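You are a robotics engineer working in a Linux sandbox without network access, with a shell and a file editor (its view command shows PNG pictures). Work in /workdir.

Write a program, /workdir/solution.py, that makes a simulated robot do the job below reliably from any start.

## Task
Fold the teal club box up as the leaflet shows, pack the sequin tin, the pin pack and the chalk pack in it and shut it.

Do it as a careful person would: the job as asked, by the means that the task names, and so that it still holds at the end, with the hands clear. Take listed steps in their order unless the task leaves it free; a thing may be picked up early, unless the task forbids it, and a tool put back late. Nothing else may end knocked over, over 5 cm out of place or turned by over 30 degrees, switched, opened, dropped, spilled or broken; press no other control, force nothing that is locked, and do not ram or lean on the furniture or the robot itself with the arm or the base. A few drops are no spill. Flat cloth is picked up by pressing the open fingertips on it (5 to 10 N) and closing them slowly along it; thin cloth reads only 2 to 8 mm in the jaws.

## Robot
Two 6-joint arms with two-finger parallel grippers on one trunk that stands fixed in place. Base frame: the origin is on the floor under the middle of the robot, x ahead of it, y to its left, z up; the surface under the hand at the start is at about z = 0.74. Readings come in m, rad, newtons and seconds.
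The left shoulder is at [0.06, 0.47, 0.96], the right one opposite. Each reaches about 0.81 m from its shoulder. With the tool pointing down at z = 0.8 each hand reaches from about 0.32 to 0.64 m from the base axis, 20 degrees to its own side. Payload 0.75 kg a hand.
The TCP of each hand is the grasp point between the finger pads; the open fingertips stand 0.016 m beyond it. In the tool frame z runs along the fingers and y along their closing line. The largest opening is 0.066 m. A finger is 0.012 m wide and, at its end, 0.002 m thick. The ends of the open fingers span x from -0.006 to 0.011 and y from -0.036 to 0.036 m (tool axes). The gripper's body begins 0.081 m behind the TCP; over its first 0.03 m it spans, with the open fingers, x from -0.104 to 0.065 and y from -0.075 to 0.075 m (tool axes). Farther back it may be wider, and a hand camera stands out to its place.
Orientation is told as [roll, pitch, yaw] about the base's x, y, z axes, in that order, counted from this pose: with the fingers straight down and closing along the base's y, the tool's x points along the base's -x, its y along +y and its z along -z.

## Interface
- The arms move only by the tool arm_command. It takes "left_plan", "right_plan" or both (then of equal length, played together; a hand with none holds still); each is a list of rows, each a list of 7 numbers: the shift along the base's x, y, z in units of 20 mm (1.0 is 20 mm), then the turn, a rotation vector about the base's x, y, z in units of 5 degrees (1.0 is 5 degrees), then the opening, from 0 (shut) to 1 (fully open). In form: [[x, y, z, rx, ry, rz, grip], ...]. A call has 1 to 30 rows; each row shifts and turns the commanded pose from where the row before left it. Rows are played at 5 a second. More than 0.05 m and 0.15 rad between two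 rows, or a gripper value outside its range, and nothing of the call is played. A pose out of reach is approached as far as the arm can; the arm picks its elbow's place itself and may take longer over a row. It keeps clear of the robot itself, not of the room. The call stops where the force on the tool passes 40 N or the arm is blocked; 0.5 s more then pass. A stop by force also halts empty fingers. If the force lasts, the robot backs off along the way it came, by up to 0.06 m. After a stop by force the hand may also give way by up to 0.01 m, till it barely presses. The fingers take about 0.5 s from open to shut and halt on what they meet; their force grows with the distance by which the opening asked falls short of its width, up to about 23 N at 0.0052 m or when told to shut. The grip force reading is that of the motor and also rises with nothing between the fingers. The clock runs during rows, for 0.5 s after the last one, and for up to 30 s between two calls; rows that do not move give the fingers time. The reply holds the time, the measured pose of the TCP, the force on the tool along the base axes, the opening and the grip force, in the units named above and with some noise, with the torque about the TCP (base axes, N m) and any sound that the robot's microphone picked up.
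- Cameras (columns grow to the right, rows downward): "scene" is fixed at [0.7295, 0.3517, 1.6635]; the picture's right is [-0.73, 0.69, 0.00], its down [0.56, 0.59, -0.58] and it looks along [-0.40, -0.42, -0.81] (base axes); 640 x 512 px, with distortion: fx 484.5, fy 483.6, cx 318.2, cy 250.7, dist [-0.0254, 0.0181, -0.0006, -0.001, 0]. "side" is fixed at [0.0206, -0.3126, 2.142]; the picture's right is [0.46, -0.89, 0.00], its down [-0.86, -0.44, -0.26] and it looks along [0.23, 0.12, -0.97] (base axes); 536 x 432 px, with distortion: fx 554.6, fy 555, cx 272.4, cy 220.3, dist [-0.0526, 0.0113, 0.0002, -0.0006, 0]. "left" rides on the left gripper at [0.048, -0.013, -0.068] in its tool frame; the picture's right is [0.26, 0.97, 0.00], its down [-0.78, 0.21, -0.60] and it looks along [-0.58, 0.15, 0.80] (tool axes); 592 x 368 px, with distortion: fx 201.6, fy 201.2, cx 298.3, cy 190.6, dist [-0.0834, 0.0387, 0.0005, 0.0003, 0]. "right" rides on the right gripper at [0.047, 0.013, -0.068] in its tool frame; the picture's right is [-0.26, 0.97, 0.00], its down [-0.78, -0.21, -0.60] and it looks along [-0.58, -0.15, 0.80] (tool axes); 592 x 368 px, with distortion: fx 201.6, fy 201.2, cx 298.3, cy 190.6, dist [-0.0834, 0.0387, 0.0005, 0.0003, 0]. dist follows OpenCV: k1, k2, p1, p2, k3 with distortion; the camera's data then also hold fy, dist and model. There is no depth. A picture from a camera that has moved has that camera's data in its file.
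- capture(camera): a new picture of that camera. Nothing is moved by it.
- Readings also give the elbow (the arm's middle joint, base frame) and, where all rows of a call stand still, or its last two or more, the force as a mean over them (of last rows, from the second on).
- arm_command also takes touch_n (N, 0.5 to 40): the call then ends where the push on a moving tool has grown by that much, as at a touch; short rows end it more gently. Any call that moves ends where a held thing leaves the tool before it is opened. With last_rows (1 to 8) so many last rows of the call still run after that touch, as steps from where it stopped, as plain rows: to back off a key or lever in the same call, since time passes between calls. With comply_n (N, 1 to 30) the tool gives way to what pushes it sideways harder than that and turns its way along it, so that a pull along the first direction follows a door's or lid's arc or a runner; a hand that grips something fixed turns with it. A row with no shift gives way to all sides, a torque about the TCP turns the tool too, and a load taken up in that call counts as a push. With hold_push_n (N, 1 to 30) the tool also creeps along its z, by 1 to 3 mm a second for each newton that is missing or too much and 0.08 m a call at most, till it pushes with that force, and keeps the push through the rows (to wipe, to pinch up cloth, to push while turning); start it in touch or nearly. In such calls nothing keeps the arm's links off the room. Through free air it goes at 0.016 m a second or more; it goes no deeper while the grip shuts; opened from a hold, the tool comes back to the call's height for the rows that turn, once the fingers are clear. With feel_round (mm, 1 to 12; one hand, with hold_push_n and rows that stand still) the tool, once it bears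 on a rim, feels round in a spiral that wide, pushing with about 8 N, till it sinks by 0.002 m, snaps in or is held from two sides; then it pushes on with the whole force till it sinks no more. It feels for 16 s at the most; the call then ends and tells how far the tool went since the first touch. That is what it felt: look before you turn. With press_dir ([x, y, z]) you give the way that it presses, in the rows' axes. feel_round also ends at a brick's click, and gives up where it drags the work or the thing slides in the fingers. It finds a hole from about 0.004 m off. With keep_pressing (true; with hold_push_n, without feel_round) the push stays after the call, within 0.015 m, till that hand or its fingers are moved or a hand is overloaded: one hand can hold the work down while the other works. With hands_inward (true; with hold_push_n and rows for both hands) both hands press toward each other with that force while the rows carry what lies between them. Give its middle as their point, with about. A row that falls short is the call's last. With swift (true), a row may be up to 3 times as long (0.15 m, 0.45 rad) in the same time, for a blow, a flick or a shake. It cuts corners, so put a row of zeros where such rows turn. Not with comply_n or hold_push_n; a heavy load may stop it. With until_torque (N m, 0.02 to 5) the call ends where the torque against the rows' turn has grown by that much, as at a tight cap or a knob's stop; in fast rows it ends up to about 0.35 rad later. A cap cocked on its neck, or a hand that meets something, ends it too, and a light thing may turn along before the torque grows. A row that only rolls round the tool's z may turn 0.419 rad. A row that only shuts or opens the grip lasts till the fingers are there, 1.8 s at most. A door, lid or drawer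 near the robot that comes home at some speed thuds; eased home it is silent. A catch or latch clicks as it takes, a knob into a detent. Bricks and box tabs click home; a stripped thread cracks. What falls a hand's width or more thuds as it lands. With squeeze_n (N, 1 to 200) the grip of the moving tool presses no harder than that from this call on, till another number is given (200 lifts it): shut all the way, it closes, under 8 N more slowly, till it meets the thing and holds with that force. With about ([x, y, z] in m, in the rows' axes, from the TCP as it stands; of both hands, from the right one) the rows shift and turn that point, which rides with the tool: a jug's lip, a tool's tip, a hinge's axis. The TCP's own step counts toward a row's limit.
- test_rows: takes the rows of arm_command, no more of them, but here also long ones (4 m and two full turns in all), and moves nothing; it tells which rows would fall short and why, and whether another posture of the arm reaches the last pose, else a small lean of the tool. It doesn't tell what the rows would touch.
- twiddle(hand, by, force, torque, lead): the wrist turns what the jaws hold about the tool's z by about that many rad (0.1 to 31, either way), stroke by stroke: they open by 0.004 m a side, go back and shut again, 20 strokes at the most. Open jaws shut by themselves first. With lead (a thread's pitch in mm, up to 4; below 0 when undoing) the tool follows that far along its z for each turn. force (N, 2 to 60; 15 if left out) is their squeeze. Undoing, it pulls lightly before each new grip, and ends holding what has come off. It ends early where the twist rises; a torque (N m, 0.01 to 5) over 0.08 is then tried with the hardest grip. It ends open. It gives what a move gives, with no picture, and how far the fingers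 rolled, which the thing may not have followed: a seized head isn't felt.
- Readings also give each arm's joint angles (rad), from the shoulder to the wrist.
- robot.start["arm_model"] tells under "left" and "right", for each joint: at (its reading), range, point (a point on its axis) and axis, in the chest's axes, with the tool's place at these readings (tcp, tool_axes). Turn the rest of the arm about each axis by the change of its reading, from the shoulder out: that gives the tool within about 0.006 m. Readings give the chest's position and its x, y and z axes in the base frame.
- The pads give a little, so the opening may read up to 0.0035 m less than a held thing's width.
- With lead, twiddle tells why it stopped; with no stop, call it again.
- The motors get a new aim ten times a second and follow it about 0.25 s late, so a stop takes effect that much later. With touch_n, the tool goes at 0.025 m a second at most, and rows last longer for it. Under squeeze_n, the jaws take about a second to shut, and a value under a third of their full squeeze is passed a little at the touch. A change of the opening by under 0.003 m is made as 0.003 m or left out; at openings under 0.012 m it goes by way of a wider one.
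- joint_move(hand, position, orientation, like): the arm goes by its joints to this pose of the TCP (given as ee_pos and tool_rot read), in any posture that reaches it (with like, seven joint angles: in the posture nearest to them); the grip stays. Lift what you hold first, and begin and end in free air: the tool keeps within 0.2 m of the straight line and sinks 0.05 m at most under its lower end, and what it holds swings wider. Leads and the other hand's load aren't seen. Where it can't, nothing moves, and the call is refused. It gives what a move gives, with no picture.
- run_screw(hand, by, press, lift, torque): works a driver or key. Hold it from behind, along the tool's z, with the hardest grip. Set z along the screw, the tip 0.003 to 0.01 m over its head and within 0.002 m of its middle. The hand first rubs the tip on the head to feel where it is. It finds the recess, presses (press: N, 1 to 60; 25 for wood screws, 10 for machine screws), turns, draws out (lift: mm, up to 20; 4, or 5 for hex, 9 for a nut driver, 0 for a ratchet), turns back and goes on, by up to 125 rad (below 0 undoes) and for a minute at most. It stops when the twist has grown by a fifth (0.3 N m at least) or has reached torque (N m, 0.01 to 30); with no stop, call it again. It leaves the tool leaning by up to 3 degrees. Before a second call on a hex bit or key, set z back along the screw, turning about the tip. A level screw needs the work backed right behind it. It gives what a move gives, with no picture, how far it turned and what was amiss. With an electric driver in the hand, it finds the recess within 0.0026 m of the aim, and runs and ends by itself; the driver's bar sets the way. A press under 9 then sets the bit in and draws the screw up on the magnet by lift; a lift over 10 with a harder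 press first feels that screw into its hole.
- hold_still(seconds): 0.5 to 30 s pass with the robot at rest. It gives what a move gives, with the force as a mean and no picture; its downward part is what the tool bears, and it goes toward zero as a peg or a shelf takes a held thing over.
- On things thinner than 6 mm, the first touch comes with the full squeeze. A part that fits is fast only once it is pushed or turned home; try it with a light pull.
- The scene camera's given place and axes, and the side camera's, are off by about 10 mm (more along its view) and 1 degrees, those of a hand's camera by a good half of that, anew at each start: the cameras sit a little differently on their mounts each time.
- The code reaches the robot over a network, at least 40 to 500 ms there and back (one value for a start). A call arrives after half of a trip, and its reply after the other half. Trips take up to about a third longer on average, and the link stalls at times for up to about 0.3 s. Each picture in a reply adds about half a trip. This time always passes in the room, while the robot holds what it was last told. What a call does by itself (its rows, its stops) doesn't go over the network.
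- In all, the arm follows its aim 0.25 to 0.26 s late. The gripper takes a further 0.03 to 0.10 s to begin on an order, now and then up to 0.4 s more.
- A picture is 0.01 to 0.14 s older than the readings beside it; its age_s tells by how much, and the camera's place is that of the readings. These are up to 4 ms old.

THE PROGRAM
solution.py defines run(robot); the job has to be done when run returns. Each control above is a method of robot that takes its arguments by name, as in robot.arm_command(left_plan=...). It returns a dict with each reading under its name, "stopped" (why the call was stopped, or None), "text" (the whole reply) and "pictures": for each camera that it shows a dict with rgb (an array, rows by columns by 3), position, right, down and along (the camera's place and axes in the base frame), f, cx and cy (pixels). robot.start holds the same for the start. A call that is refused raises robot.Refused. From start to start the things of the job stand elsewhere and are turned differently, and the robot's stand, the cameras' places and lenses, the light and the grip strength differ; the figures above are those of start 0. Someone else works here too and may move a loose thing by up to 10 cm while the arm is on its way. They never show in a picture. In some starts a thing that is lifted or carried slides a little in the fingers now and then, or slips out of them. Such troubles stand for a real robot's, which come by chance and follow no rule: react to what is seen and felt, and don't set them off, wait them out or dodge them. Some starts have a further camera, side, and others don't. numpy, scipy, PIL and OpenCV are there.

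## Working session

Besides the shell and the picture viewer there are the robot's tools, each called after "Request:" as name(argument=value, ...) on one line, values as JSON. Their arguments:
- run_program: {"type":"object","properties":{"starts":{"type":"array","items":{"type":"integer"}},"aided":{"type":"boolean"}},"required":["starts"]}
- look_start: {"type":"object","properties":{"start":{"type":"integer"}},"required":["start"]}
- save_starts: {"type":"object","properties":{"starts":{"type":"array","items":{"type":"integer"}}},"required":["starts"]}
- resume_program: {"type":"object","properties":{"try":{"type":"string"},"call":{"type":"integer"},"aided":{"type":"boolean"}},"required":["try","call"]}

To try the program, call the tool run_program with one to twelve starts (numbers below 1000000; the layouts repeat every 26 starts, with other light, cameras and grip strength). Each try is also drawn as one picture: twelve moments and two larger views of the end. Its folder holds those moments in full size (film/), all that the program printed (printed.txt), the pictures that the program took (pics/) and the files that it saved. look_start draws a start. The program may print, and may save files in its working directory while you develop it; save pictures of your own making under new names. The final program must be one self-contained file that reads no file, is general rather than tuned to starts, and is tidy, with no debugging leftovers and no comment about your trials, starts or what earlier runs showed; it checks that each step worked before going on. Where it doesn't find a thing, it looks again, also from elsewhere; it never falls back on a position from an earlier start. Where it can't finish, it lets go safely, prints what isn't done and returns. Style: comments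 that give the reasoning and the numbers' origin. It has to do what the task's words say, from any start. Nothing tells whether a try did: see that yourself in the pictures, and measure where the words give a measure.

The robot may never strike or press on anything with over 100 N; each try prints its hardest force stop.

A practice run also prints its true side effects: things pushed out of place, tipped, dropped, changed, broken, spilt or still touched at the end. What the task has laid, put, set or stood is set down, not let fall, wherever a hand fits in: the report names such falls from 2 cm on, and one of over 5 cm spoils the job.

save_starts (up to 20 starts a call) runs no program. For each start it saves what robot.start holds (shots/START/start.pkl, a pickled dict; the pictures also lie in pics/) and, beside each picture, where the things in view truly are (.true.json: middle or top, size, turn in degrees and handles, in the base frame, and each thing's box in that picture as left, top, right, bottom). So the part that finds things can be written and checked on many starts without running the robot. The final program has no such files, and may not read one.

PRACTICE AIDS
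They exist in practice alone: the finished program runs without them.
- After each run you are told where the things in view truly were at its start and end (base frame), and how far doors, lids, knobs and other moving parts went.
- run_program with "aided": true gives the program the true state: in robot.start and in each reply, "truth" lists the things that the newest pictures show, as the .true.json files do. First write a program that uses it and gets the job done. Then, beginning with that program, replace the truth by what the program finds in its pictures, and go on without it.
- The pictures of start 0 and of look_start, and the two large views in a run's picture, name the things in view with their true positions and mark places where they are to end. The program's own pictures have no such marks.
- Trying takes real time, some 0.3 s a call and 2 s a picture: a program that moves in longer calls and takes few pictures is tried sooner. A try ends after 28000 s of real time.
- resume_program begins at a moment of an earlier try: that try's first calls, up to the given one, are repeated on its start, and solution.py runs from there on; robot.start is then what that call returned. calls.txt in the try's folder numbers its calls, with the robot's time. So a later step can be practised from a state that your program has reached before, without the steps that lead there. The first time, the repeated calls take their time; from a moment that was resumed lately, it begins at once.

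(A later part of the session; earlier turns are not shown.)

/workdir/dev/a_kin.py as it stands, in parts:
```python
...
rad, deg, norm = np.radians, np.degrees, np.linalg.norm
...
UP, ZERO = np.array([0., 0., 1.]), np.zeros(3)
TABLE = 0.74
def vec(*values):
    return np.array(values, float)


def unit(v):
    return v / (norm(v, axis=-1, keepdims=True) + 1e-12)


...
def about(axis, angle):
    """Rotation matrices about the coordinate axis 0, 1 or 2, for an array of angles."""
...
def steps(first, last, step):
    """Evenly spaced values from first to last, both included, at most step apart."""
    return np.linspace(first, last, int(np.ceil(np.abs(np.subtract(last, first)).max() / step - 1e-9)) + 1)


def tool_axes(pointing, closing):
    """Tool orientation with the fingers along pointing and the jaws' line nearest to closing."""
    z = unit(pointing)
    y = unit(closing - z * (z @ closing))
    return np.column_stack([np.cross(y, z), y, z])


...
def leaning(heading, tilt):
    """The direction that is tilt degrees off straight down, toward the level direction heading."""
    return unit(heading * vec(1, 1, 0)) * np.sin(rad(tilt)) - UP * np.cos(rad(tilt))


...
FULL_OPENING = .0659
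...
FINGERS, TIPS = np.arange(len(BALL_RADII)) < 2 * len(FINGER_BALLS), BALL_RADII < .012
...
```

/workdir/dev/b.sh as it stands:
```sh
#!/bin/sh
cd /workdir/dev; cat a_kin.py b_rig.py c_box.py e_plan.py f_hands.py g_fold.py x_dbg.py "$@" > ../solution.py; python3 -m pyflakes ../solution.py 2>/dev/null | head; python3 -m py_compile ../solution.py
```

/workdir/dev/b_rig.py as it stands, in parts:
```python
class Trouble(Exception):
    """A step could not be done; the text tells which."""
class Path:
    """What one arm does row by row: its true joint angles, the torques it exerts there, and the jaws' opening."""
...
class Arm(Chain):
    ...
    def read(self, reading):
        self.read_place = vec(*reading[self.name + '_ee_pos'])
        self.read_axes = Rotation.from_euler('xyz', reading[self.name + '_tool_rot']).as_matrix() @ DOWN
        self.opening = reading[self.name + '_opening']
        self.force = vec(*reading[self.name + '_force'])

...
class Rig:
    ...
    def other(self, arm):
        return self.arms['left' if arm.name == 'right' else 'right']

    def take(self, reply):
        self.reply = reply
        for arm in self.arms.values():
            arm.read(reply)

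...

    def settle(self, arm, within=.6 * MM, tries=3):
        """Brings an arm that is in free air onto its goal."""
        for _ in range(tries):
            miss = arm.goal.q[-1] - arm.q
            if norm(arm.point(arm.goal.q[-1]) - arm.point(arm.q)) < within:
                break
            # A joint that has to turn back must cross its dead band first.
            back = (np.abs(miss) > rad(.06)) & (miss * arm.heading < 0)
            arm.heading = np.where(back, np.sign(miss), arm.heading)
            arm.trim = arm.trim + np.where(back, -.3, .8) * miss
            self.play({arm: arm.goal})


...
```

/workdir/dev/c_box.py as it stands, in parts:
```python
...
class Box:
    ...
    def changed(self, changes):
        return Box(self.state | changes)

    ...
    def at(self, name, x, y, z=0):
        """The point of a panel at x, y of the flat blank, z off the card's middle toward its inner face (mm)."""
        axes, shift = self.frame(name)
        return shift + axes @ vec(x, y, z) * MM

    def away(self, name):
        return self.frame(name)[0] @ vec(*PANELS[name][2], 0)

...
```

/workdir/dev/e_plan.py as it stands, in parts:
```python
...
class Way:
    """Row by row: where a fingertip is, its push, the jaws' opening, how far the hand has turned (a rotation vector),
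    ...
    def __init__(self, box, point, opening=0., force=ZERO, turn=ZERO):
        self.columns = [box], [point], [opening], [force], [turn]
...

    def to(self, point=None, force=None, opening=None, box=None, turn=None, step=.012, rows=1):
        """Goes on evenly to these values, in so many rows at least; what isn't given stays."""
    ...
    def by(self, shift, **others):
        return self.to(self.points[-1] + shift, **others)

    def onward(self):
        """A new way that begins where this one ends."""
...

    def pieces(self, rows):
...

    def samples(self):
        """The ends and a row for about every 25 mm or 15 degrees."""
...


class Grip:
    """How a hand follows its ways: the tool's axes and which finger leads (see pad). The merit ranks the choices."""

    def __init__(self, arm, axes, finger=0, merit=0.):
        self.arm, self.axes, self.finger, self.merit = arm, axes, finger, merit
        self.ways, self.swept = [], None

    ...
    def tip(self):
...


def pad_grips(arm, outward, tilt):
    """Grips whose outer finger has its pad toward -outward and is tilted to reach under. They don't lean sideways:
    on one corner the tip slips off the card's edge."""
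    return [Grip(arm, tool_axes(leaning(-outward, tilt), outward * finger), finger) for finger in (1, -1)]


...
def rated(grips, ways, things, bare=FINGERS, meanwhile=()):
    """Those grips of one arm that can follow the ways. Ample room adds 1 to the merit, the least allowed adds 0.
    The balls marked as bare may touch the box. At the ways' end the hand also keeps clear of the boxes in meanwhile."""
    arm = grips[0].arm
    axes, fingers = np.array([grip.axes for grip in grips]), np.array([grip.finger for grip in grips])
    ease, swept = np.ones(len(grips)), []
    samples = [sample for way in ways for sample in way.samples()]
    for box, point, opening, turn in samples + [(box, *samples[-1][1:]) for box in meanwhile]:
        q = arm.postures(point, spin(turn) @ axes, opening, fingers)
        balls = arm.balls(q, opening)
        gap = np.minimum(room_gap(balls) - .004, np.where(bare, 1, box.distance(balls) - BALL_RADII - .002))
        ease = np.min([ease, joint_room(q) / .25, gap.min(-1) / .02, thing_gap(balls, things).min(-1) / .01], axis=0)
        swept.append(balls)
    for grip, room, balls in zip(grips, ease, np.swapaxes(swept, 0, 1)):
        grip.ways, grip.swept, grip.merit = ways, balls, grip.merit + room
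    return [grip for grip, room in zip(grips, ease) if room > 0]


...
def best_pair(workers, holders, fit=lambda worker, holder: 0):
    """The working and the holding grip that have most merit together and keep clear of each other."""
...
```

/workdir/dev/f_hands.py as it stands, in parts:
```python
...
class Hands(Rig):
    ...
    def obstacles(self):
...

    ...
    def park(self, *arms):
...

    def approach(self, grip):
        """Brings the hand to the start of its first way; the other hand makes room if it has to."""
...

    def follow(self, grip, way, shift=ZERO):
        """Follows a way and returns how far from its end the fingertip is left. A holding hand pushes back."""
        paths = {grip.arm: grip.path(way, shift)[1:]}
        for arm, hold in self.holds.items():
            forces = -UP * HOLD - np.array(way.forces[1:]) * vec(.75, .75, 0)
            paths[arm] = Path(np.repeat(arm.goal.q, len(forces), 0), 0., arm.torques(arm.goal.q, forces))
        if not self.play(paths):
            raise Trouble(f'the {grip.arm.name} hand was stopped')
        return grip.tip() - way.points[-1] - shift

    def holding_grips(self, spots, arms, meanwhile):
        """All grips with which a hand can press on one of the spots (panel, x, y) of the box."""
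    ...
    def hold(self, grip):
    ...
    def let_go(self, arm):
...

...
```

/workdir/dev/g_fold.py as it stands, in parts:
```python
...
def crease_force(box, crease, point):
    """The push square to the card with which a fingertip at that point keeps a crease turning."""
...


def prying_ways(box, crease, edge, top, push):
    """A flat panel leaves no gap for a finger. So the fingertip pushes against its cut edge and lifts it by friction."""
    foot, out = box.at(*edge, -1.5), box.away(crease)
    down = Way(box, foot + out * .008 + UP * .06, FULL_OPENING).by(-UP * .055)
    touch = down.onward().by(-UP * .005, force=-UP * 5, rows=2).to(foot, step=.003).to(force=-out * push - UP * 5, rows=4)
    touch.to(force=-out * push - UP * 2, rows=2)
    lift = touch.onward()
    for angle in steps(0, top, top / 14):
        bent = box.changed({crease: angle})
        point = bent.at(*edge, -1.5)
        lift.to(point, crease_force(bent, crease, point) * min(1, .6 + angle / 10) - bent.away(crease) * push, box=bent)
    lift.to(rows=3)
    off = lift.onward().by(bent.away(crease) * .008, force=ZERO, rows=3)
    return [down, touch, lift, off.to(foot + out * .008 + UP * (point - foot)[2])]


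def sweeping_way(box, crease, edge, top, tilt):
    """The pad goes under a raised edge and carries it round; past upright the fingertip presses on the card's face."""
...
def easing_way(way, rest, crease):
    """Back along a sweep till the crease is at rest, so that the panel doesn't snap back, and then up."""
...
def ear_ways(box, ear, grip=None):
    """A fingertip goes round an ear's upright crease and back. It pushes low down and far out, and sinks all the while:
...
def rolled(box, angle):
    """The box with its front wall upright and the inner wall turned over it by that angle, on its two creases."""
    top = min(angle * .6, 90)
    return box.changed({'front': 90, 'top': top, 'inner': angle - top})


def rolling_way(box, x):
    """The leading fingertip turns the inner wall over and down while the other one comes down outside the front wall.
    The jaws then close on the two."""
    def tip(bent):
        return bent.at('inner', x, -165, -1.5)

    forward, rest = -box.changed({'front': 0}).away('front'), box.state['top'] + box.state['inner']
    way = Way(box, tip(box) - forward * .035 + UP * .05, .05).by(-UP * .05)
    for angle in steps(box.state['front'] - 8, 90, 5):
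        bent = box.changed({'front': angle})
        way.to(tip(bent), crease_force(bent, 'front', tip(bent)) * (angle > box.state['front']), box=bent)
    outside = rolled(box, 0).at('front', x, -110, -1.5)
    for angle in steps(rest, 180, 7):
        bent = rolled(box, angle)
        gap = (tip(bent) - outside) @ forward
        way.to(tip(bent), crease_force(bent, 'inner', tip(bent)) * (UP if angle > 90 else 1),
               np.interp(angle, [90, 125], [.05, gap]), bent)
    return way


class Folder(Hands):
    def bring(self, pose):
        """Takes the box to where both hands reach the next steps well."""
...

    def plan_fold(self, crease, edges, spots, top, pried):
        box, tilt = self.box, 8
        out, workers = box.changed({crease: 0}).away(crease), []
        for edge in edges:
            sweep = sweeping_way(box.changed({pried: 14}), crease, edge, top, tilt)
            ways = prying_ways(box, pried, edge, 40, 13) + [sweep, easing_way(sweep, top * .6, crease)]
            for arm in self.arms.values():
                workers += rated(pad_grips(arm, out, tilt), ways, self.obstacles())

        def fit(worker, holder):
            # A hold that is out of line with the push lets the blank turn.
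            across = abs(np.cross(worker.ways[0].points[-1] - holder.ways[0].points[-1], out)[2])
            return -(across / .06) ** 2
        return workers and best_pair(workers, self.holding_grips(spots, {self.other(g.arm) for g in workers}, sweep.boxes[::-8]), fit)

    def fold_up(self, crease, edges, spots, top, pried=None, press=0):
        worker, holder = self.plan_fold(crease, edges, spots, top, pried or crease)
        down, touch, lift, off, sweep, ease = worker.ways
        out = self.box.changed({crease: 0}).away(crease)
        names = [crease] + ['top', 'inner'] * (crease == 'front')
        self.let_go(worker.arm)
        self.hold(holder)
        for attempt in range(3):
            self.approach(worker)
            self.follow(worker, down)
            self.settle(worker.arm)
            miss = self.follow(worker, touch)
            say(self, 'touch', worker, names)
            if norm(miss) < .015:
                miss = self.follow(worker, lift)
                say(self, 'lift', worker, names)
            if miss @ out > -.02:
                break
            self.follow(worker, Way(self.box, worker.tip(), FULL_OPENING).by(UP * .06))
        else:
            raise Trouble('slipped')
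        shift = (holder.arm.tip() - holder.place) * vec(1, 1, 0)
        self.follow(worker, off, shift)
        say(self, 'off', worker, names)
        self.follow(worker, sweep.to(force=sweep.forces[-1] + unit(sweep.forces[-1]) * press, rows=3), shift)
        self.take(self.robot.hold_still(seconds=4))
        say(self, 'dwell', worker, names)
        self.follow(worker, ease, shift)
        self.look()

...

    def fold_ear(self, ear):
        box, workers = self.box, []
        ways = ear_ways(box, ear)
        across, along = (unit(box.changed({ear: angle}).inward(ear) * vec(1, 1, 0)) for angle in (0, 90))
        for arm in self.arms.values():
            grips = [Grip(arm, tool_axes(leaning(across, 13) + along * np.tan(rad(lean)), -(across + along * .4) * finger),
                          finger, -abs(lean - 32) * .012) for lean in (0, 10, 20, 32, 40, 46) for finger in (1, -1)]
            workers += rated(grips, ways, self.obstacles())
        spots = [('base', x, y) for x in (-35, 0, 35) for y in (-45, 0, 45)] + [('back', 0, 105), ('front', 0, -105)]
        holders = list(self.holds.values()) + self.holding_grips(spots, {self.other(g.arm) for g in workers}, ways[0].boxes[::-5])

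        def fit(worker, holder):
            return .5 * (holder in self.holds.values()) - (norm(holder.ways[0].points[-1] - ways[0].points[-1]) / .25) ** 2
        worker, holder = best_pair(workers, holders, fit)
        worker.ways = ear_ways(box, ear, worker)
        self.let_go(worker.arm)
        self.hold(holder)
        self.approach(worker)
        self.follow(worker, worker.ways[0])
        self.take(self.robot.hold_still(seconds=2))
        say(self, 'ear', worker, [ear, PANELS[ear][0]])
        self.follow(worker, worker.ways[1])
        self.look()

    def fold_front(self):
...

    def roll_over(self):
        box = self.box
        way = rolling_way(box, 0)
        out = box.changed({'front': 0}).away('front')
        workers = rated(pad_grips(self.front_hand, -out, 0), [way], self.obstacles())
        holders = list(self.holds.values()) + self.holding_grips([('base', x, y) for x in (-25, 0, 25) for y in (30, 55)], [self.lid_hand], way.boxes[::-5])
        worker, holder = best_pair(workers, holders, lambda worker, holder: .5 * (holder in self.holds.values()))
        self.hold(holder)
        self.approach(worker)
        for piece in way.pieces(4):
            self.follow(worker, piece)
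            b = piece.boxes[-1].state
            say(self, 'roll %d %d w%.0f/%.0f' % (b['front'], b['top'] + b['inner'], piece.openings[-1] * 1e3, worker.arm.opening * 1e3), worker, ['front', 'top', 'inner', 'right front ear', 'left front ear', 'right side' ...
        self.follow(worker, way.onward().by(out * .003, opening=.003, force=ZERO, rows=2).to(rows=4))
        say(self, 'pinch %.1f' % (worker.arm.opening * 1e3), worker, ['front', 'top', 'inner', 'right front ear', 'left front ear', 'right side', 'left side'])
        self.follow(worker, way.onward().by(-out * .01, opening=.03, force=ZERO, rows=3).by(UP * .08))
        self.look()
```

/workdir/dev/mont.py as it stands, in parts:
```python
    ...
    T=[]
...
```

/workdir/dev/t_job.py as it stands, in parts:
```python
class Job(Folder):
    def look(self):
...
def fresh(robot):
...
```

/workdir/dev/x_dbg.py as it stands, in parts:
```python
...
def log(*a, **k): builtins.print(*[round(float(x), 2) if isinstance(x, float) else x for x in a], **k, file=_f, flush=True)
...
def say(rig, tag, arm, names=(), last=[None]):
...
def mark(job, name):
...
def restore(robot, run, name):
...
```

```bash
cd /workdir/dev
python3 - <<'E'
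s=open('f_hands.py').read()
s=s.replace("vec(.75, .75, 0)","vec(.5, .5, 0)")
open('f_hands.py','w').write(s)
s=open('e_plan.py').read()
s=s.replace('''def pad_grips(arm, outward, tilt):
    """Grips whose outer finger has its pad toward -outward and is tilted to reach under. They don't lean sideways:
    on one corner the tip slips off the card's edge."""
    return [Grip(arm, tool_axes(leaning(-outward, tilt), outward * finger), finger) for finger in (1, -1)]
''','''def pad_grips(arm, outward, tilt, leans=(0,)):
    """Grips whose outer finger has its pad toward -outward and is tilted to reach under; they may lean sideways."""
    upright = tool_axes(leaning(-outward, tilt), outward)
    return [Grip(arm, upright @ about(1, rad(lean)) * vec(finger, finger, 1), finger, -abs(lean) * .008)
            for lean in leans for finger in (1, -1)]
''')
open('e_plan.py','w').write(s)
s=open('g_fold.py').read()
a=s.index("    touch = down.onward()"); b=s.index("    lift = touch.onward()")
s=s[:a]+'''    touch = down.onward().by(-UP * .005, force=-UP * 4, rows=2).to(foot, -out * 4 - UP * 4, step=.003)
    touch.to(force=-out * 7 - UP * 4, rows=2).to(force=-out * 7 - UP * 11, rows=3).to(force=-out * push - UP * 11, rows=2)
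    touch.to(force=-out * push - UP * 4, rows=3)
'''+s[b:]
a=s.index("    def plan_fold("); b=s.index("    def fold_ear(")
s=s[:a]+'''    def pair_up(self, workers, spots, fit=lambda worker, holder: 0):
        """Picks one of the working grips, sets the other hand on one of the spots to hold the box, and returns the two.
        A hold that is already there is kept if it will do."""
        meanwhile = workers and [box for way in workers[0].ways for box, *_ in way.samples()]
        holders = self.holding_grips(spots, {self.other(grip.arm) for grip in workers}, meanwhile[::2])
        for grip in self.holds.values():
            holders += rated([grip], grip.ways, self.obstacles(), TIPS, meanwhile)
        pair = best_pair(workers, holders, lambda worker, holder: fit(worker, holder) + .5 * (holder in self.holds.values()))
        if not pair:
            raise Trouble('the hands cannot both reach the box')
        self.let_go(pair[0].arm)
        self.hold(pair[1])
        return pair

    def fold_up(self, crease, edges, spots, top, pried=None, press=0):
        box, tilt, pried = self.box, 8, pried or crease
        out, workers = box.changed({crease: 0}).away(crease), []
        for edge in edges:
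            sweep = sweeping_way(box.changed({pried: 14}), crease, edge, top, tilt)
            ways = prying_ways(box, pried, edge, 40, 12) + [sweep, easing_way(sweep, top * .6, crease)]
            for arm in self.arms.values():
                workers += rated(pad_grips(arm, out, tilt), ways, self.obstacles())

        def fit(worker, holder):
            # A hold that is out of line with the push lets the blank turn.
            across = abs(np.cross(worker.ways[0].points[-1] - holder.ways[0].points[-1], out)[2])
            return -(across / .06) ** 2
        worker, holder = self.pair_up(workers, spots, fit)
        down, touch, lift, off, sweep, ease = worker.ways
        names = [crease] + ['top', 'inner'] * (crease == 'front')
        for attempt in range(3):
            self.approach(worker)
            self.follow(worker, down)
            miss = self.follow(worker, touch)
            say(self, 'touch', worker, names)
            shift = out * (miss @ out) + UP * miss[2]
            if norm(shift) < .015:
                miss = self.follow(worker, lift, shift)
                say(self, 'lift', worker, names)
            if miss @ out > -.015:
                break
            self.follow(worker, Way(self.box, worker.tip(), FULL_OPENING).by(UP * .06))
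        else:
            raise Trouble('slipped')
        self.follow(worker, off, shift)
        self.follow(worker, sweep.to(force=sweep.forces[-1] + unit(sweep.forces[-1]) * press, rows=3), shift)
        self.take(self.robot.hold_still(seconds=4))
        say(self, 'dwell', worker, names)
        self.follow(worker, ease, shift)
        self.look()

    def fold_side(self, side):
        sign = 1 if side == 'right' else -1
        self.fold_up(side + ' side', [(side + ' side', 134.5 * sign, y) for y in (-55, -28, 0, 28, 55)],
                     [('base', x * sign, y) for x in (-45, -10) for y in (-50, -25, 0, 25, 50)], 154, press=8)

    def square_side(self, side):
        """Pushes a side wall in till its ears stop it. Friction in the crease leaves it wherever other work has pushed
        it out to, up to some 15 degrees."""
        wall, sign, workers = side + ' side', 1 if side == 'right' else -1, []
        out = self.box.axes[:, 0] * sign
        for y in (-45, 0, 45):
            first, last = (self.box.changed({wall: angle}).at(wall, sign * 124, y, -1.5) for angle in (self.box.state[wall] - 15, 93))
            push = Way(self.box, first + UP * .05, .03).by(-UP * .05).to(last, -out * 4, step=.004).to(rows=2)
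            back = push.onward().to(first, ZERO, step=.004).by(UP * .05, step=.02)
            for arm in self.arms.values():
                workers += rated(pad_grips(arm, out, 8, range(-40, 41, 10)), [push, back], self.obstacles())
        worker, holder = self.pair_up(workers, [('base', x, y) for x in (-35, 0, 35) for y in (-30, 10, 50)])
        self.approach(worker)
        for way in worker.ways:
            self.follow(worker, way)
            say(self, 'square', worker, [wall])

'''+s[b:]
a=s.index("        holders = list(self.holds.values()) + self.holding_grips(spots, {self.other(g.arm) for g in workers}, ways[0]"); b=s.index("        self.approach(worker)\n        self.follow(worker, worker.ways[0])")
s=s[:a]+'''        worker, holder = self.pair_up(workers, spots, lambda _, grip: -(norm(grip.ways[0].points[-1] - ways[0].points[-1]) / .25) ** 2)
        worker.ways = ear_ways(box, ear, worker)
'''+s[b:]
a=s.index("        holders = list(self.holds.values()) + self.holding_grips([('base', x, y) for x in (-25"); b=s.index("        self.approach(worker)\n        for piece in way.pieces(4)")
s=s[:a]+"        worker, holder = self.pair_up(workers, [('base', x, y) for x in (-25, 0, 25) for y in (30, 55)])\n"+s[b:]
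s=s.replace("return box.changed({'front': 90, 'top': top, 'inner': angle - top})","return box.changed({'front': 89, 'top': top, 'inner': angle - top})")
s=s.replace("crease_force(bent, 'inner', tip(bent)) * (UP if angle > 90 else 1),","crease_force(bent, 'inner', tip(bent)) * (UP if angle > 90 else .85) - bent.away('inner') * np.interp(angle, [30, 60, 100], [0, 2.5, 0]),")
s=s.replace("for angle in steps(box.state['front'] - 8, 90, 5):","for angle in steps(box.state['front'] - 8, 88, 5):")
open('g_fold.py','w').write(s)
s=open('e_plan.py').read()
s=s.replace("grip.ways, grip.swept, grip.merit = ways, balls, grip.merit + room","grip.ways, grip.swept, grip.merit = ways, balls, grip.bias + room")
s=s.replace("def __init__(self, arm, axes, finger=0, merit=0.):\n        self.arm, self.axes, self.finger, self.merit = arm, axes, finger, merit\n        self.ways, self.swept = [], None","def __init__(self, arm, axes, finger=0, bias=0.):\n        self.arm, self.axes, self.finger, self.bias = arm, axes, finger, bias\n        self.ways, self.swept, self.merit = [], None, bias")
open('e_plan.py','w').write(s)
E
cat > t5.py <<'E'
def main(robot):
    job = fresh(robot)
    job.bring(vec(.408,-.06,-12))
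    mark(job,'p1')
    job.fold_side('right'); job.fold_side('left')
    mark(job,'sides')
    job.bring(vec(.40,-.065,1))
    mark(job,'p2')
    for e in ('right back ear','left back ear','right front ear','left front ear'): job.fold_ear(e)
    mark(job,'ears')
    job.fold_front()
    mark(job,'front')
    job.square_side('right'); job.square_side('left'); job.look()
    mark(job,'square')
    job.roll_over()
    mark(job,'rolled')
E
./b.sh t_job.py t5.py
```

```text
(no output)
```

Request:
run_program(starts=[23], aided=true)

```text
start 23: the program ran to its end; ended at 386 s after 115 calls; force stops 0; side effects: club box is still touched; club box front is still touched; club box inner is still touched; picture: runs/035_start23/film.png
truly, at the start (base frame, m): teal club box middle [0.392, -0.147, 0.741], turned -6.0 degrees; sequin tin middle [0.557, -0.383, 0.75], turned -59.0 degrees; teal club box inside top [0.392, -0.145, 0.743], turned -6.0 degrees; pin pack middle [0.311, -0.419, 0.75], turned -86.0 degrees; chalk pack middle [0.303, 0.243, 0.749], turned -34.0 degrees; teal club box left lid wing middle [0.313, 0.071, 0.741], turned to 0.0 degrees (shut 90.0, open 0.0); teal club box left back ear middle [0.293, -0.031, 0.741], turned to 0.0 degrees (shut 90.0, open 0.0); teal club box lid middle [0.413, 0.058, 0.741], turned to 0.0 degrees (shut 90.0, open 0.0); teal club box back wall middle [0.403, -0.042, 0.741], turned to -0.0 degrees (shut 90.0, open 0.0); teal club box inner wall middle [0.376, -0.306, 0.741], turned to 0.0 degrees (shut 90.0, open 0.0); teal club box left side middle [0.282, -0.136, 0.741], turned to 0.0 degrees (shut 90.0, open 0.0); teal club box lid flap middle [0.423, 0.154, 0.741], turned to 0.0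 degrees (shut 90.0, open 0.0); teal club box wall top middle [0.378, -0.28, 0.741], turned to -0.0 degrees (shut 90.0, open 0.0); teal club box front wall middle [0.381, -0.252, 0.741], turned to -0.0 degrees (shut 90.0, open 0.0); teal club box right front ear middle [0.491, -0.265, 0.741], turned to -0.0 degrees (shut 90.0, open 0.0); teal club box right lid wing middle [0.513, 0.051, 0.741], turned to 0.0 degrees (shut 90.0, open 0.0)
truly, at the end (base frame, m): teal club box middle [0.401, -0.065, 0.741], turned 1.0 degrees; sequin tin middle [0.557, -0.383, 0.75], turned -59.0 degrees; teal club box inside top [0.401, -0.064, 0.743], turned 1.0 degrees; pin pack middle [0.311, -0.419, 0.75], turned -86.0 degrees; chalk pack middle [0.287, 0.246, 0.749], turned -38.0 degrees; teal club box wall top middle [0.402, -0.145, 0.789], turned to 97.4 degrees (shut 90.0, open 0.0); teal club box inner wall middle [0.402, -0.13, 0.768], turned to 56.0 degrees (shut 90.0, open 0.0); teal club box front wall middle [0.402, -0.148, 0.766], turned to 88.7 degrees (shut 90.0, open 0.0); teal club box back wall middle [0.4, 0.04, 0.742], turned to 0.0 degrees (shut 90.0, open 0.0); teal club box left front ear middle [0.345, -0.145, 0.765], turned to 89.5 degrees (shut 90.0, open 0.0); teal club box right back ear middle [0.46, 0.019, 0.765], turned to 77.4 degrees (shut 90.0, open 0.0); teal club box right front ear middle [0.459, -0.143, 0.765], turned to 89.5 degrees (shut 90.0, open 0.0); teal club box left back ear middle [0.34, 0.016, 0.765], turned to 80.5 degrees (shut 90.0, open 0.0); teal club box right side middle [0.487, -0.064, 0.766], turned to 90.2 degrees (shut 90.0, open 0.0); teal club box left side middle [0.315, -0.067, 0.766], turned to 90.2 degrees (shut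 90.0, open 0.0); teal club box lid middle [0.398, 0.141, 0.742], turned to -0.0 degrees (shut 90.0, open 0.0)
truly, parts that move: teal club box left lid wing turns from 90 (shut) to 0 (open) degrees: 0 at the start, 0 to 0.1 on the way, 0.1 at the end; teal club box left back ear turns from 90 (shut) to 0 (open) degrees: 0 at the start, -48.5 to 144.2 on the way, 80.5 at the end; teal club box lid turns from 90 (shut) to 0 (open) degrees: 0 at the start, 0 to 0.2 on the way, -0 at the end; teal club box back wall turns from 90 (shut) to 0 (open) degrees: -0 at the start, -0.6 to -0 on the way, 0 at the end; teal club box inner wall turns from 90 (shut) to 0 (open) degrees: 0 at the start, -0.4 to 56 on the way, 56 at the end; teal club box left side turns from 90 (shut) to 0 (open) degrees: 0 at the start, 0 to 152 on the way, 90.2 at the end; teal club box lid flap turns from 90 (shut) to 0 (open) degrees: 0 at the start, 0 to 0.1 on the way, 0.1 at the end; teal club box wall top turns from 90 (shut) to 0 (open) degrees: -0 at the start, -0 to 97.6 on the way, 97.4 at the end
```

```bash
cd /workdir; cat runs/035_start23/out.txt
```

```text
box 392 -147 -5.9 | 
pair 20 702 2.0 right 1.0 1.0 51.81
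slide 26s r tip -34.0 -24.8 2.5 | miss 4.1 -5.8 -0.5 | F 0 -10 16 |  | box 413.1 -70.4 -9.1 0.0
slide 26s l tip -31.8 185.3 3.4 | miss 1.1 4.3 0.3 | F -1 -4 15 | 
box 413 -70 -9.2 | 
=== mark p1 call 10 28s
pair 3 1264 0.95 right 0.6 0.6 43.44
hold 44s l tip -45.4 -25.1 2.3 | miss -0.4 -0.4 -0.7 | F 1 -2 20 | 
touch 54s r tip 134.6 -55.7 0.1 | miss 0.1 -0.4 0.1 | F 16 2 3 | 0.0
lift 58s r tip 123.5 -55.3 31.8 | miss -1.2 -0.7 0.5 | F 10 -2 4 | 41.3
dwell 78s r tip 57.7 -53.0 20.2 | miss 0.0 1.9 2.5 | F 7 1 12 | 148.9
box 412 -70 -9.2 | right side 86 right front ear -16 right back ear -16
pair 14 1759 0.28 right 1.0 -0.02 41.03
hold 95s l tip 43.9 49.5 2.7 | miss -1.1 -0.5 -0.3 | F -3 3 23 | 
touch 110s r tip -133.0 -4.2 -0.5 | miss 2.4 -4.3 -0.4 | F -11 -4 4 | 0.0
lift 114s r tip -126.8 -3.8 24.5 | miss -2.8 -5.0 -6.1 | F -13 -2 2 | 31.3
dwell 131s r tip -56.2 0.7 17.7 | miss 0.7 -0.2 0.4 | F -5 0 10 | 152.0 | box 414.8 -70.4 -8.5 0.0
box 415 -71 -8.5 | right side 86 right front ear -16 right back ear -16 left side 88 left front ear -21 left back ear -21
=== mark sides call 38 134s
shift 144s r tip -87.5 -35.4 23.1 | miss -0.0 -0.4 -1.9 | F 0 1 0 | 86.3 87.5
shift 146s r tip -85.9 -35.8 24.3 | miss 1.6 0.7 -0.7 | F 1 2 -1 | 86.2 88.8 | box 400.4 -64.6 0.3 1.0
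shift 149s r tip -88.0 -36.3 93.6 | miss -1.3 0.2 -1.3 | F -0 0 -1 | 86.2 87.6
box 400 -65 0.3 | right side 86 right front ear -16 right back ear -16 left side 88 left front ear -21 left back ear -21
=== mark p2 call 44 149s
pair 6 1405 1.66 left 0.77 1.0 42.37
hold 159s r tip 0.9 -0.5 2.0 | miss 0.9 -0.5 -1.0 | F 2 1 20 | 
ear 172s l tip 57.9 57.2 11.2 | miss 1.9 2.0 -0.8 | F -3 4 2 | 138.2 76.3
box 400 -65 0.3 | right side 76 right front ear -16 right back ear 78 left side 88 left front ear -21 left back ear -21
pair 8 1869 1.48 left 0.74 0.9 41.04
hold 185s r tip -35.1 -46.4 1.2 | miss -0.1 -1.2 -1.7 | F -0 1 22 | 
ear 201s l tip -47.4 61.3 10.1 | miss -0.2 0.0 -1.9 | F -0 4 1 | 144.0 79.9
box 400 -64 0.3 | right side 76 right front ear -16 right back ear 78 left side 78 left front ear -21 left back ear 81
pair 12 694 1.79 right 1.0 1.0 59.42
hold 219s l tip -0.1 45.2 3.3 | miss 0.2 -0.6 0.3 | F 1 -1 20 | 
ear 232s r tip 61.2 -57.0 9.7 | miss 2.0 -3.6 -2.3 | F -3 -3 1 | 137.9 74.7
box 400 -65 0.7 | right side 75 right front ear 77 right back ear 78 left side 78 left front ear -21 left back ear 81
pair 7 644 1.36 right 0.08 1.0 45.95
ear 250s r tip -62.5 -53.1 10.5 | miss -0.9 -0.8 -1.5 | F -0 -2 2 | 144.7 79.1
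box 400 -65 0.7 | right side 75 right front ear 77 right back ear 78 left side 79 left front ear 81 left back ear 81
=== mark ears call 74 252s
pair 2 483 0.99 right 1.0 -0.01 53.61
hold 272s l tip -1.8 56.7 2.2 | miss -0.9 1.0 -0.9 | F 1 -1 19 | 
touch 289s r tip -2.0 -180.3 -0.2 | miss -2.4 1.6 -0.6 | F -3 -10 4 | 0.0 -0.0 -0.0
lift 293s r tip -3.1 -171.3 31.8 | miss -2.1 -2.1 -2.3 | F -1 -13 4 | 2.4 19.2 14.8
dwell 313s r tip 0.2 -56.8 83.0 | miss 1.2 -3.0 -0.3 | F -1 -4 0 | 93.5 20.6 9.9
box 401 -65 0.7 | front 52 top 9 right side 75 right front ear 77 right back ear 77 left side 79 left front ear 81 left back ear 81
=== mark front call 89 316s
pair 23 1478 1.92 right 0.92 1.0 42.81
hold 332s l tip -34.7 10.8 2.6 | miss 0.7 0.8 -0.4 | F 1 0 22 | 
square 339s r tip 87.6 -43.3 37.4 | miss 1.5 1.7 -1.5 | F 8 4 1 | 92.0
square 342s r tip 106.9 -45.9 83.2 | miss 0.5 -0.9 -0.1 | F 1 0 -2 | 86.6
pair 74 1478 1.86 right 0.92 0.94 41.02
hold 354s l tip 0.5 50.6 2.8 | miss 0.5 0.6 -0.3 | F -0 1 22 | 
square 362s r tip -85.7 -48.2 36.8 | miss 0.5 -3.3 -2.3 | F -3 -1 -2 | 91.9
square 365s r tip -104.7 -46.7 83.8 | miss 0.1 -2.2 -0.7 | F -0 -1 -1 | 87.9
box 401 -65 0.9 | front 51 top 9 right side 86 right front ear 84 right back ear 77 left side 88 left front ear 86 left back ear 80
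=== mark square call 104 365s
pair 2 471 1.37 right 1.0 0.8 21.47
roll 50 10 w50/50 371s r tip 1.7 -166.8 77.4 | miss 1.9 -1.1 -1.4 | F 0 0 1 | 50.7 8.8 1.4 84.4 85.6 86.5 87.9
roll 42 10 w50/49 373s r tip 2.9 -146.7 60.6 | miss 3.1 -7.2 -0.6 | F -3 -5 5 | 52.4 9.8 1.9 84.4 85.5 86.1 87.6
roll 60 10 w50/50 374s r tip -1.7 -116.5 75.7 | miss -1.5 1.6 -0.6 | F -2 -2 -0 | 70.5 9.7 1.9 86.8 87.4 85.2 86.9
roll 78 10 w50/50 376s r tip -1.5 -90.5 82.3 | miss -1.3 2.5 -1.6 | F -1 -1 0 | 83.9 10.5 2.3 88.7 88.9 85.1 86.8
roll 89 16 w50/50 378s r tip -4.4 -69.6 82.6 | miss -4.4 5.3 -1.5 | F -1 -4 2 | 90.6 16.7 6.5 90.7 90.1 85.1 86.8
roll 89 44 w50/50 379s r tip -4.4 -57.4 74.9 | miss -4.2 3.6 -2.6 | F -1 -3 5 | 90.6 35.3 12.3 91.9 90.5 85.1 86.8
roll 89 71 w50/50 381s r tip -4.3 -49.3 59.8 | miss -4.1 2.2 -5.7 | F -2 -0 5 | 90.5 63.4 12.3 94.4 91.4 86.1 87.7
roll 89 98 w46/46 382s r tip -4.2 -49.6 42.9 | miss -4.0 -1.5 -7.8 | F -0 -0 4 | 88.6 95.2 12.0 91.8 89.7 89.8 89.8
roll 89 125 w32/32 384s r tip -3.2 -51.0 31.8 | miss -3.0 0.5 -4.4 | F -3 -1 8 | 88.0 97.6 31.9 90.1 90.1 90.2 90.2
STOP stopped in row 4 (right hand): the held thing left the tool; the commanded pose is now the measured one
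TROUBLE the right hand was stopped
```

```bash
cd /workdir/dev; python3 - <<'E'
s=open('b_rig.py').read()
s=s.replace('''    def settle(''','''    def jaws(self, arm, opening, **options):
        """Opens or shuts the jaws with the arm at rest."""
        row = [0] * 6 + [min(opening / FULL_OPENING, 1)]
        self.take(self.robot.arm_command(**{arm.name + '_plan': [row, row]}, **options))
        arm.goal = Path(arm.goal.q, opening, arm.goal.torque)

    def settle(''')
open('b_rig.py','w').write(s)
s=open('g_fold.py').read()
s=s.replace("for angle in steps(rest, 180, 7):","for angle in steps(rest, 148, 7):").replace("np.interp(angle, [90, 125], [.05, gap]), bent)\n    return way","np.interp(angle, [100, 135], [.05, gap + .008]), bent)\n    return way.to(vec(*way.points[-1][:2], TABLE + .009), ZERO, step=.004)")
a=s.index("        self.follow(worker, way.onward().by(out * .003")
s=s[:a]+'''        self.jaws(worker.arm, 0)
        say(self, 'pinch %.1f' % (worker.arm.opening * 1e3), worker, ['front', 'top', 'inner', 'right front ear', 'left front ear', 'right side', 'left side'])
        self.jaws(worker.arm, way.openings[-1])
        self.follow(worker, way.onward().by(UP * .08, step=.02))
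        self.look()
'''
s=s.replace("for piece in way.pieces(4):","for piece in way.pieces(10):")
open('g_fold.py','w').write(s)
E
cat > t5.py <<'E'
def main(robot):
    job = restore(robot,'035_start23','square')
    job.roll_over()
    mark(job,'rolled')
E
./b.sh t_job.py t5.py
```

```text
(no output)
```

Request:
resume_program(try="035_start23", call=104, aided=true)

```text
start 23: the program ran to its end; ended at 387 s after 10 calls; force stops 0; side effects: club box is still touched; picture: runs/036_start23/film.png
truly, at the start (base frame, m): teal club box middle [0.392, -0.147, 0.741], turned -6.0 degrees; sequin tin middle [0.557, -0.383, 0.75], turned -59.0 degrees; teal club box inside top [0.392, -0.145, 0.743], turned -6.0 degrees; pin pack middle [0.311, -0.419, 0.75], turned -86.0 degrees; chalk pack middle [0.303, 0.243, 0.749], turned -34.0 degrees; teal club box left lid wing middle [0.313, 0.071, 0.741], turned to 0.0 degrees (shut 90.0, open 0.0); teal club box left back ear middle [0.293, -0.031, 0.741], turned to 0.0 degrees (shut 90.0, open 0.0); teal club box lid middle [0.413, 0.058, 0.741], turned to 0.0 degrees (shut 90.0, open 0.0); teal club box back wall middle [0.403, -0.042, 0.741], turned to -0.0 degrees (shut 90.0, open 0.0); teal club box inner wall middle [0.376, -0.306, 0.741], turned to 0.0 degrees (shut 90.0, open 0.0); teal club box left side middle [0.282, -0.136, 0.741], turned to 0.0 degrees (shut 90.0, open 0.0); teal club box lid flap middle [0.423, 0.154, 0.741], turned to 0.0 degrees (shut 90.0, open 0.0); teal club box wall top middle [0.378, -0.28, 0.741], turned to -0.0 degrees (shut 90.0, open 0.0); teal club box front wall middle [0.381, -0.252, 0.741], turned to -0.0 degrees (shut 90.0, open 0.0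); teal club box right front ear middle [0.491, -0.265, 0.741], turned to -0.0 degrees (shut 90.0, open 0.0); teal club box right lid wing middle [0.513, 0.051, 0.741], turned to 0.0 degrees (shut 90.0, open 0.0)
truly, at the end (base frame, m): teal club box middle [0.401, -0.065, 0.741], turned 1.0 degrees; sequin tin middle [0.557, -0.383, 0.75], turned -59.0 degrees; teal club box inside top [0.401, -0.064, 0.743], turned 1.0 degrees; pin pack middle [0.311, -0.419, 0.75], turned -86.0 degrees; chalk pack middle [0.287, 0.246, 0.749], turned -38.0 degrees; teal club box wall top middle [0.402, -0.144, 0.791], turned to 69.7 degrees (shut 90.0, open 0.0); teal club box back wall middle [0.4, 0.04, 0.742], turned to 0.0 degrees (shut 90.0, open 0.0); teal club box right back ear middle [0.46, 0.02, 0.766], turned to 77.4 degrees (shut 90.0, open 0.0); teal club box left back ear middle [0.34, 0.016, 0.766], turned to 80.5 degrees (shut 90.0, open 0.0); teal club box inner wall middle [0.402, -0.14, 0.768], turned to 108.3 degrees (shut 90.0, open 0.0); teal club box front wall middle [0.402, -0.147, 0.766], turned to 89.7 degrees (shut 90.0, open 0.0); teal club box left front ear middle [0.345, -0.145, 0.766], turned to 89.6 degrees (shut 90.0, open 0.0); teal club box right side middle [0.488, -0.064, 0.766], turned to 89.8 degrees (shut 90.0, open 0.0); teal club box right front ear middle [0.46, -0.143, 0.766], turned to 89.6 degrees (shut 90.0, open 0.0); teal club box left side middle [0.315, -0.067, 0.766], turned to 89.8 degrees (shut 90.0, open 0.0); teal club box lid middle [0.398, 0.141, 0.742], turned to -0.0 degrees (shut 90.0, open 0.0)
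truly, parts that move: teal club box left lid wing turns from 90 (shut) to 0 (open) degrees: 0 at the start, 0 to 0.1 on the way, 0.1 at the end; teal club box left back ear turns from 90 (shut) to 0 (open) degrees: 0 at the start, -48.5 to 144.2 on the way, 80.5 at the end; teal club box lid turns from 90 (shut) to 0 (open) degrees: 0 at the start, 0 to 0.2 on the way, -0 at the end; teal club box back wall turns from 90 (shut) to 0 (open) degrees: -0 at the start, -0.6 to -0 on the way, 0 at the end; teal club box inner wall turns from 90 (shut) to 0 (open) degrees: 0 at the start, -0.4 to 110.1 on the way, 108.3 at the end; teal club box left side turns from 90 (shut) to 0 (open) degrees: 0 at the start, 0 to 152 on the way, 89.8 at the end; teal club box lid flap turns from 90 (shut) to 0 (open) degrees: 0 at the start, 0 to 0.1 on the way, 0.1 at the end; teal club box wall top turns from 90 (shut) to 0 (open) degrees: -0 at the start, -0 to 97.8 on the way, 69.7 at the end
```

```bash
cd /workdir; cat runs/036_start23/out.txt
```

```text
pair 2 471 1.4 right 1.0 0.8 22.12
roll 51 10 w50/50 372s r tip -0.0 -127.2 71.0 | miss 0.2 2.2 1.4 | F -2 -2 -0 | 64.6 9.5 1.8 86.0 86.8 85.5 87.1 | box 401.2 -65.4 0.9 0.0
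roll 89 17 w50/50 375s r tip -3.4 -69.3 82.3 | miss -3.4 5.5 -1.8 | F -1 -5 1 | 90.6 17.0 6.7 90.7 90.1 85.2 86.9
roll 89 85 w50/50 378s r tip -3.4 -48.3 51.9 | miss -3.2 0.5 -5.8 | F -1 -0 5 | 90.1 77.8 12.4 94.6 89.9 87.6 88.7
roll 89 148 w33/33 381s r tip -2.3 -53.6 22.0 | miss -2.1 5.2 -1.1 | F -1 2 5 | 89.9 97.8 47.8 91.0 89.6 90.4 90.0
roll 89 148 w33/33 382s r tip -1.8 -53.2 10.4 | miss -1.6 5.4 1.5 | F -0 2 4 | 89.9 97.6 56.6 89.6 89.6 90.4 90.0
pinch 8.4 384s r tip -0.7 -72.6 8.8 | miss -0.5 2.6 -0.1 | F -4 -3 12 | 90.0 70.0 110.1 89.6 89.6 89.8 89.8
box 401 -65 0.9 | front 90 top 70 inner 108 right side 90 right front ear 90 right back ear 77 left side 90 left front ear 90 left back ear 80
=== mark rolled call 114 387s
```

```bash
cd /workdir/dev; cat > t6.py <<'E'
def main(robot):
    job = restore(robot,'036_start23','rolled'); L, R = job.arms['left'], job.arms['right']; box=job.box
    N=['front','top','inner']
    job.park(R); job.let_go(L)
    def view():
        eye=box.at('base',35,35,95); fw=unit(box.at('base',35,-75,5)-eye)
        gs=[Grip(L,tool_axes(leaning(-box.axes[:,1],t),box.axes[:,0]*s)) for t in (10,) for s in (1,-1)]
        gs=[g for g in rated(gs,[Way(box,box.at('base',15,-5,35),FULL_OPENING).by(UP*.001)],[]) if g.axes[:,0]@box.axes[:,1]>0]
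        job.approach(gs[0]); job.robot.capture(camera='left'); job.park(L)
    view()
    for y,f in ((-76.5,10),(-76.5,22)):
        p=box.at('base',0,y,51); way=Way(box,p+UP*.04).to(p+UP*.003).to(p,step=.002).to(force=-UP*f,rows=5).to(rows=3)
        g=max(rated([Grip(R,tool_axes(-UP,box.axes[:,0]*s)) for s in (1,-1)],[way],[]),key=lambda g:g.merit)
        job.approach(g); job.follow(g,way); say(job,'press',g,N); log([k for k in job.reply if not k.startswith(('left','right'))])
        job.follow(g,way.onward().by(UP*.002,force=ZERO,rows=2).by(UP*.04)); say(job,'up',g,N)
    job.park(R); view(); job.look()
E
./b.sh t_job.py t6.py
```

```text
(no output)
```

Request:
resume_program(try="036_start23", call=114, aided=true)

```text
start 23: the program crashed; ended at 399 s after 3 calls; force stops 0; side effects: none; picture: runs/037_start23/film.png
truly, at the start (base frame, m): teal club box middle [0.392, -0.147, 0.741], turned -6.0 degrees; sequin tin middle [0.557, -0.383, 0.75], turned -59.0 degrees; teal club box inside top [0.392, -0.145, 0.743], turned -6.0 degrees; pin pack middle [0.311, -0.419, 0.75], turned -86.0 degrees; chalk pack middle [0.303, 0.243, 0.749], turned -34.0 degrees; teal club box left lid wing middle [0.313, 0.071, 0.741], turned to 0.0 degrees (shut 90.0, open 0.0); teal club box left back ear middle [0.293, -0.031, 0.741], turned to 0.0 degrees (shut 90.0, open 0.0); teal club box lid middle [0.413, 0.058, 0.741], turned to 0.0 degrees (shut 90.0, open 0.0); teal club box back wall middle [0.403, -0.042, 0.741], turned to -0.0 degrees (shut 90.0, open 0.0); teal club box inner wall middle [0.376, -0.306, 0.741], turned to 0.0 degrees (shut 90.0, open 0.0); teal club box left side middle [0.282, -0.136, 0.741], turned to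 0.0 degrees (shut 90.0, open 0.0); teal club box lid flap middle [0.423, 0.154, 0.741], turned to 0.0 degrees (shut 90.0, open 0.0); teal club box wall top middle [0.378, -0.28, 0.741], turned to -0.0 degrees (shut 90.0, open 0.0); teal club box front wall middle [0.381, -0.252, 0.741], turned to -0.0 degrees (shut 90.0, open 0.0); teal club box right front ear middle [0.491, -0.265, 0.741], turned to -0.0 degrees (shut 90.0, open 0.0); teal club box right lid wing middle [0.513, 0.051, 0.741], turned to 0.0 degrees (shut 90.0, open 0.0)
truly, at the end (base frame, m): teal club box middle [0.401, -0.065, 0.742], turned 1.0 degrees; sequin tin middle [0.557, -0.383, 0.75], turned -59.0 degrees; teal club box inside top [0.401, -0.064, 0.743], turned 1.0 degrees; pin pack middle [0.311, -0.419, 0.75], turned -86.0 degrees; chalk pack middle [0.287, 0.246, 0.749], turned -38.0 degrees; teal club box right back ear middle [0.462, 0.02, 0.767], turned to 77.4 degrees (shut 90.0, open 0.0); teal club box left back ear middle [0.339, 0.016, 0.766], turned to 80.5 degrees (shut 90.0, open 0.0); teal club box back wall middle [0.4, 0.04, 0.742], turned to 0.0 degrees (shut 90.0, open 0.0); teal club box right side middle [0.489, -0.064, 0.766], turned to 86.7 degrees (shut 90.0, open 0.0); teal club box left side middle [0.314, -0.067, 0.766], turned to 88.0 degrees (shut 90.0, open 0.0); teal club box inner wall middle [0.403, -0.151, 0.791], turned to 63.1 degrees (shut 90.0, open 0.0); teal club box right front ear middle [0.461, -0.145, 0.767], turned to 84.9 degrees (shut 90.0, open 0.0); teal club box left front ear middle [0.344, -0.146, 0.767], turned to 85.9 degrees (shut 90.0, open 0.0); teal club box front wall middle [0.403, -0.162, 0.761], turned to 52.8 degrees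 (shut 90.0, open 0.0); teal club box wall top middle [0.403, -0.175, 0.783], turned to 52.8 degrees (shut 90.0, open 0.0); teal club box lid middle [0.398, 0.141, 0.742], turned to -0.0 degrees (shut 90.0, open 0.0)
truly, parts that move: teal club box left lid wing turns from 90 (shut) to 0 (open) degrees: 0 at the start, 0 to 0 on the way, 0 at the end; teal club box left back ear turns from 90 (shut) to 0 (open) degrees: 0 at the start, 0 to 80.5 on the way, 80.5 at the end; teal club box lid turns from 90 (shut) to 0 (open) degrees: 0 at the start, 0 to 0 on the way, -0 at the end; teal club box back wall turns from 90 (shut) to 0 (open) degrees: -0 at the start, -0 to -0 on the way, 0 at the end; teal club box inner wall turns from 90 (shut) to 0 (open) degrees: 0 at the start, 0 to 110.1 on the way, 63.1 at the end; teal club box left side turns from 90 (shut) to 0 (open) degrees: 0 at the start, 0 to 90 on the way, 88 at the end; teal club box lid flap turns from 90 (shut) to 0 (open) degrees: 0 at the start, 0 to 0 on the way, 0 at the end; teal club box wall top turns from 90 (shut) to 0 (open) degrees: -0 at the start, -0 to 97.8 on the way, 52.8 at the end
Traceback (most recent call last):
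  File "solution.py", line 1016, in run
    try: main(robot)
         ~~~~^^^^^^^
  File "solution.py", line 1027, in main
    view()
    ~~~~^^
  File "solution.py", line 1026, in view
    job.approach(gs[0]); job.robot.capture(camera='left'); job.park(L)
                 ~~^^^
IndexError: list index out of range
```

```bash
cd /workdir; cat runs/037_start23/out.txt; ls runs/037_start23/pics; python3 dev/mont.py 2 1500 runs/037_start23/pics/*left.png
```

```text
153_side.json
153_side.png[ WARN:0@0.009] global loadsave.cpp:275 findDecoder imread_('runs/037_start23/pics/*left.png'): can't open/read file: check file path/integrity
Traceback (most recent call last):
  File "/workdir/dev/mont.py", line 15, in <module>
    mont(ims,cols,'/tmp/m.jpg',w)
    ~~~~^^^^^^^^^^^^^^^^^^^^^^^^^
  File "/workdir/dev/mont.py", line 3, in mont
    H=max(i.shape[0] for i in ims); W=max(i.shape[1] for i in ims)
  File "/workdir/dev/mont.py", line 3, in <genexpr>
    H=max(i.shape[0] for i in ims); W=max(i.shape[1] for i in ims)
          ^^^^^^^
AttributeError: 'NoneType' object has no attribute 'shape'
```

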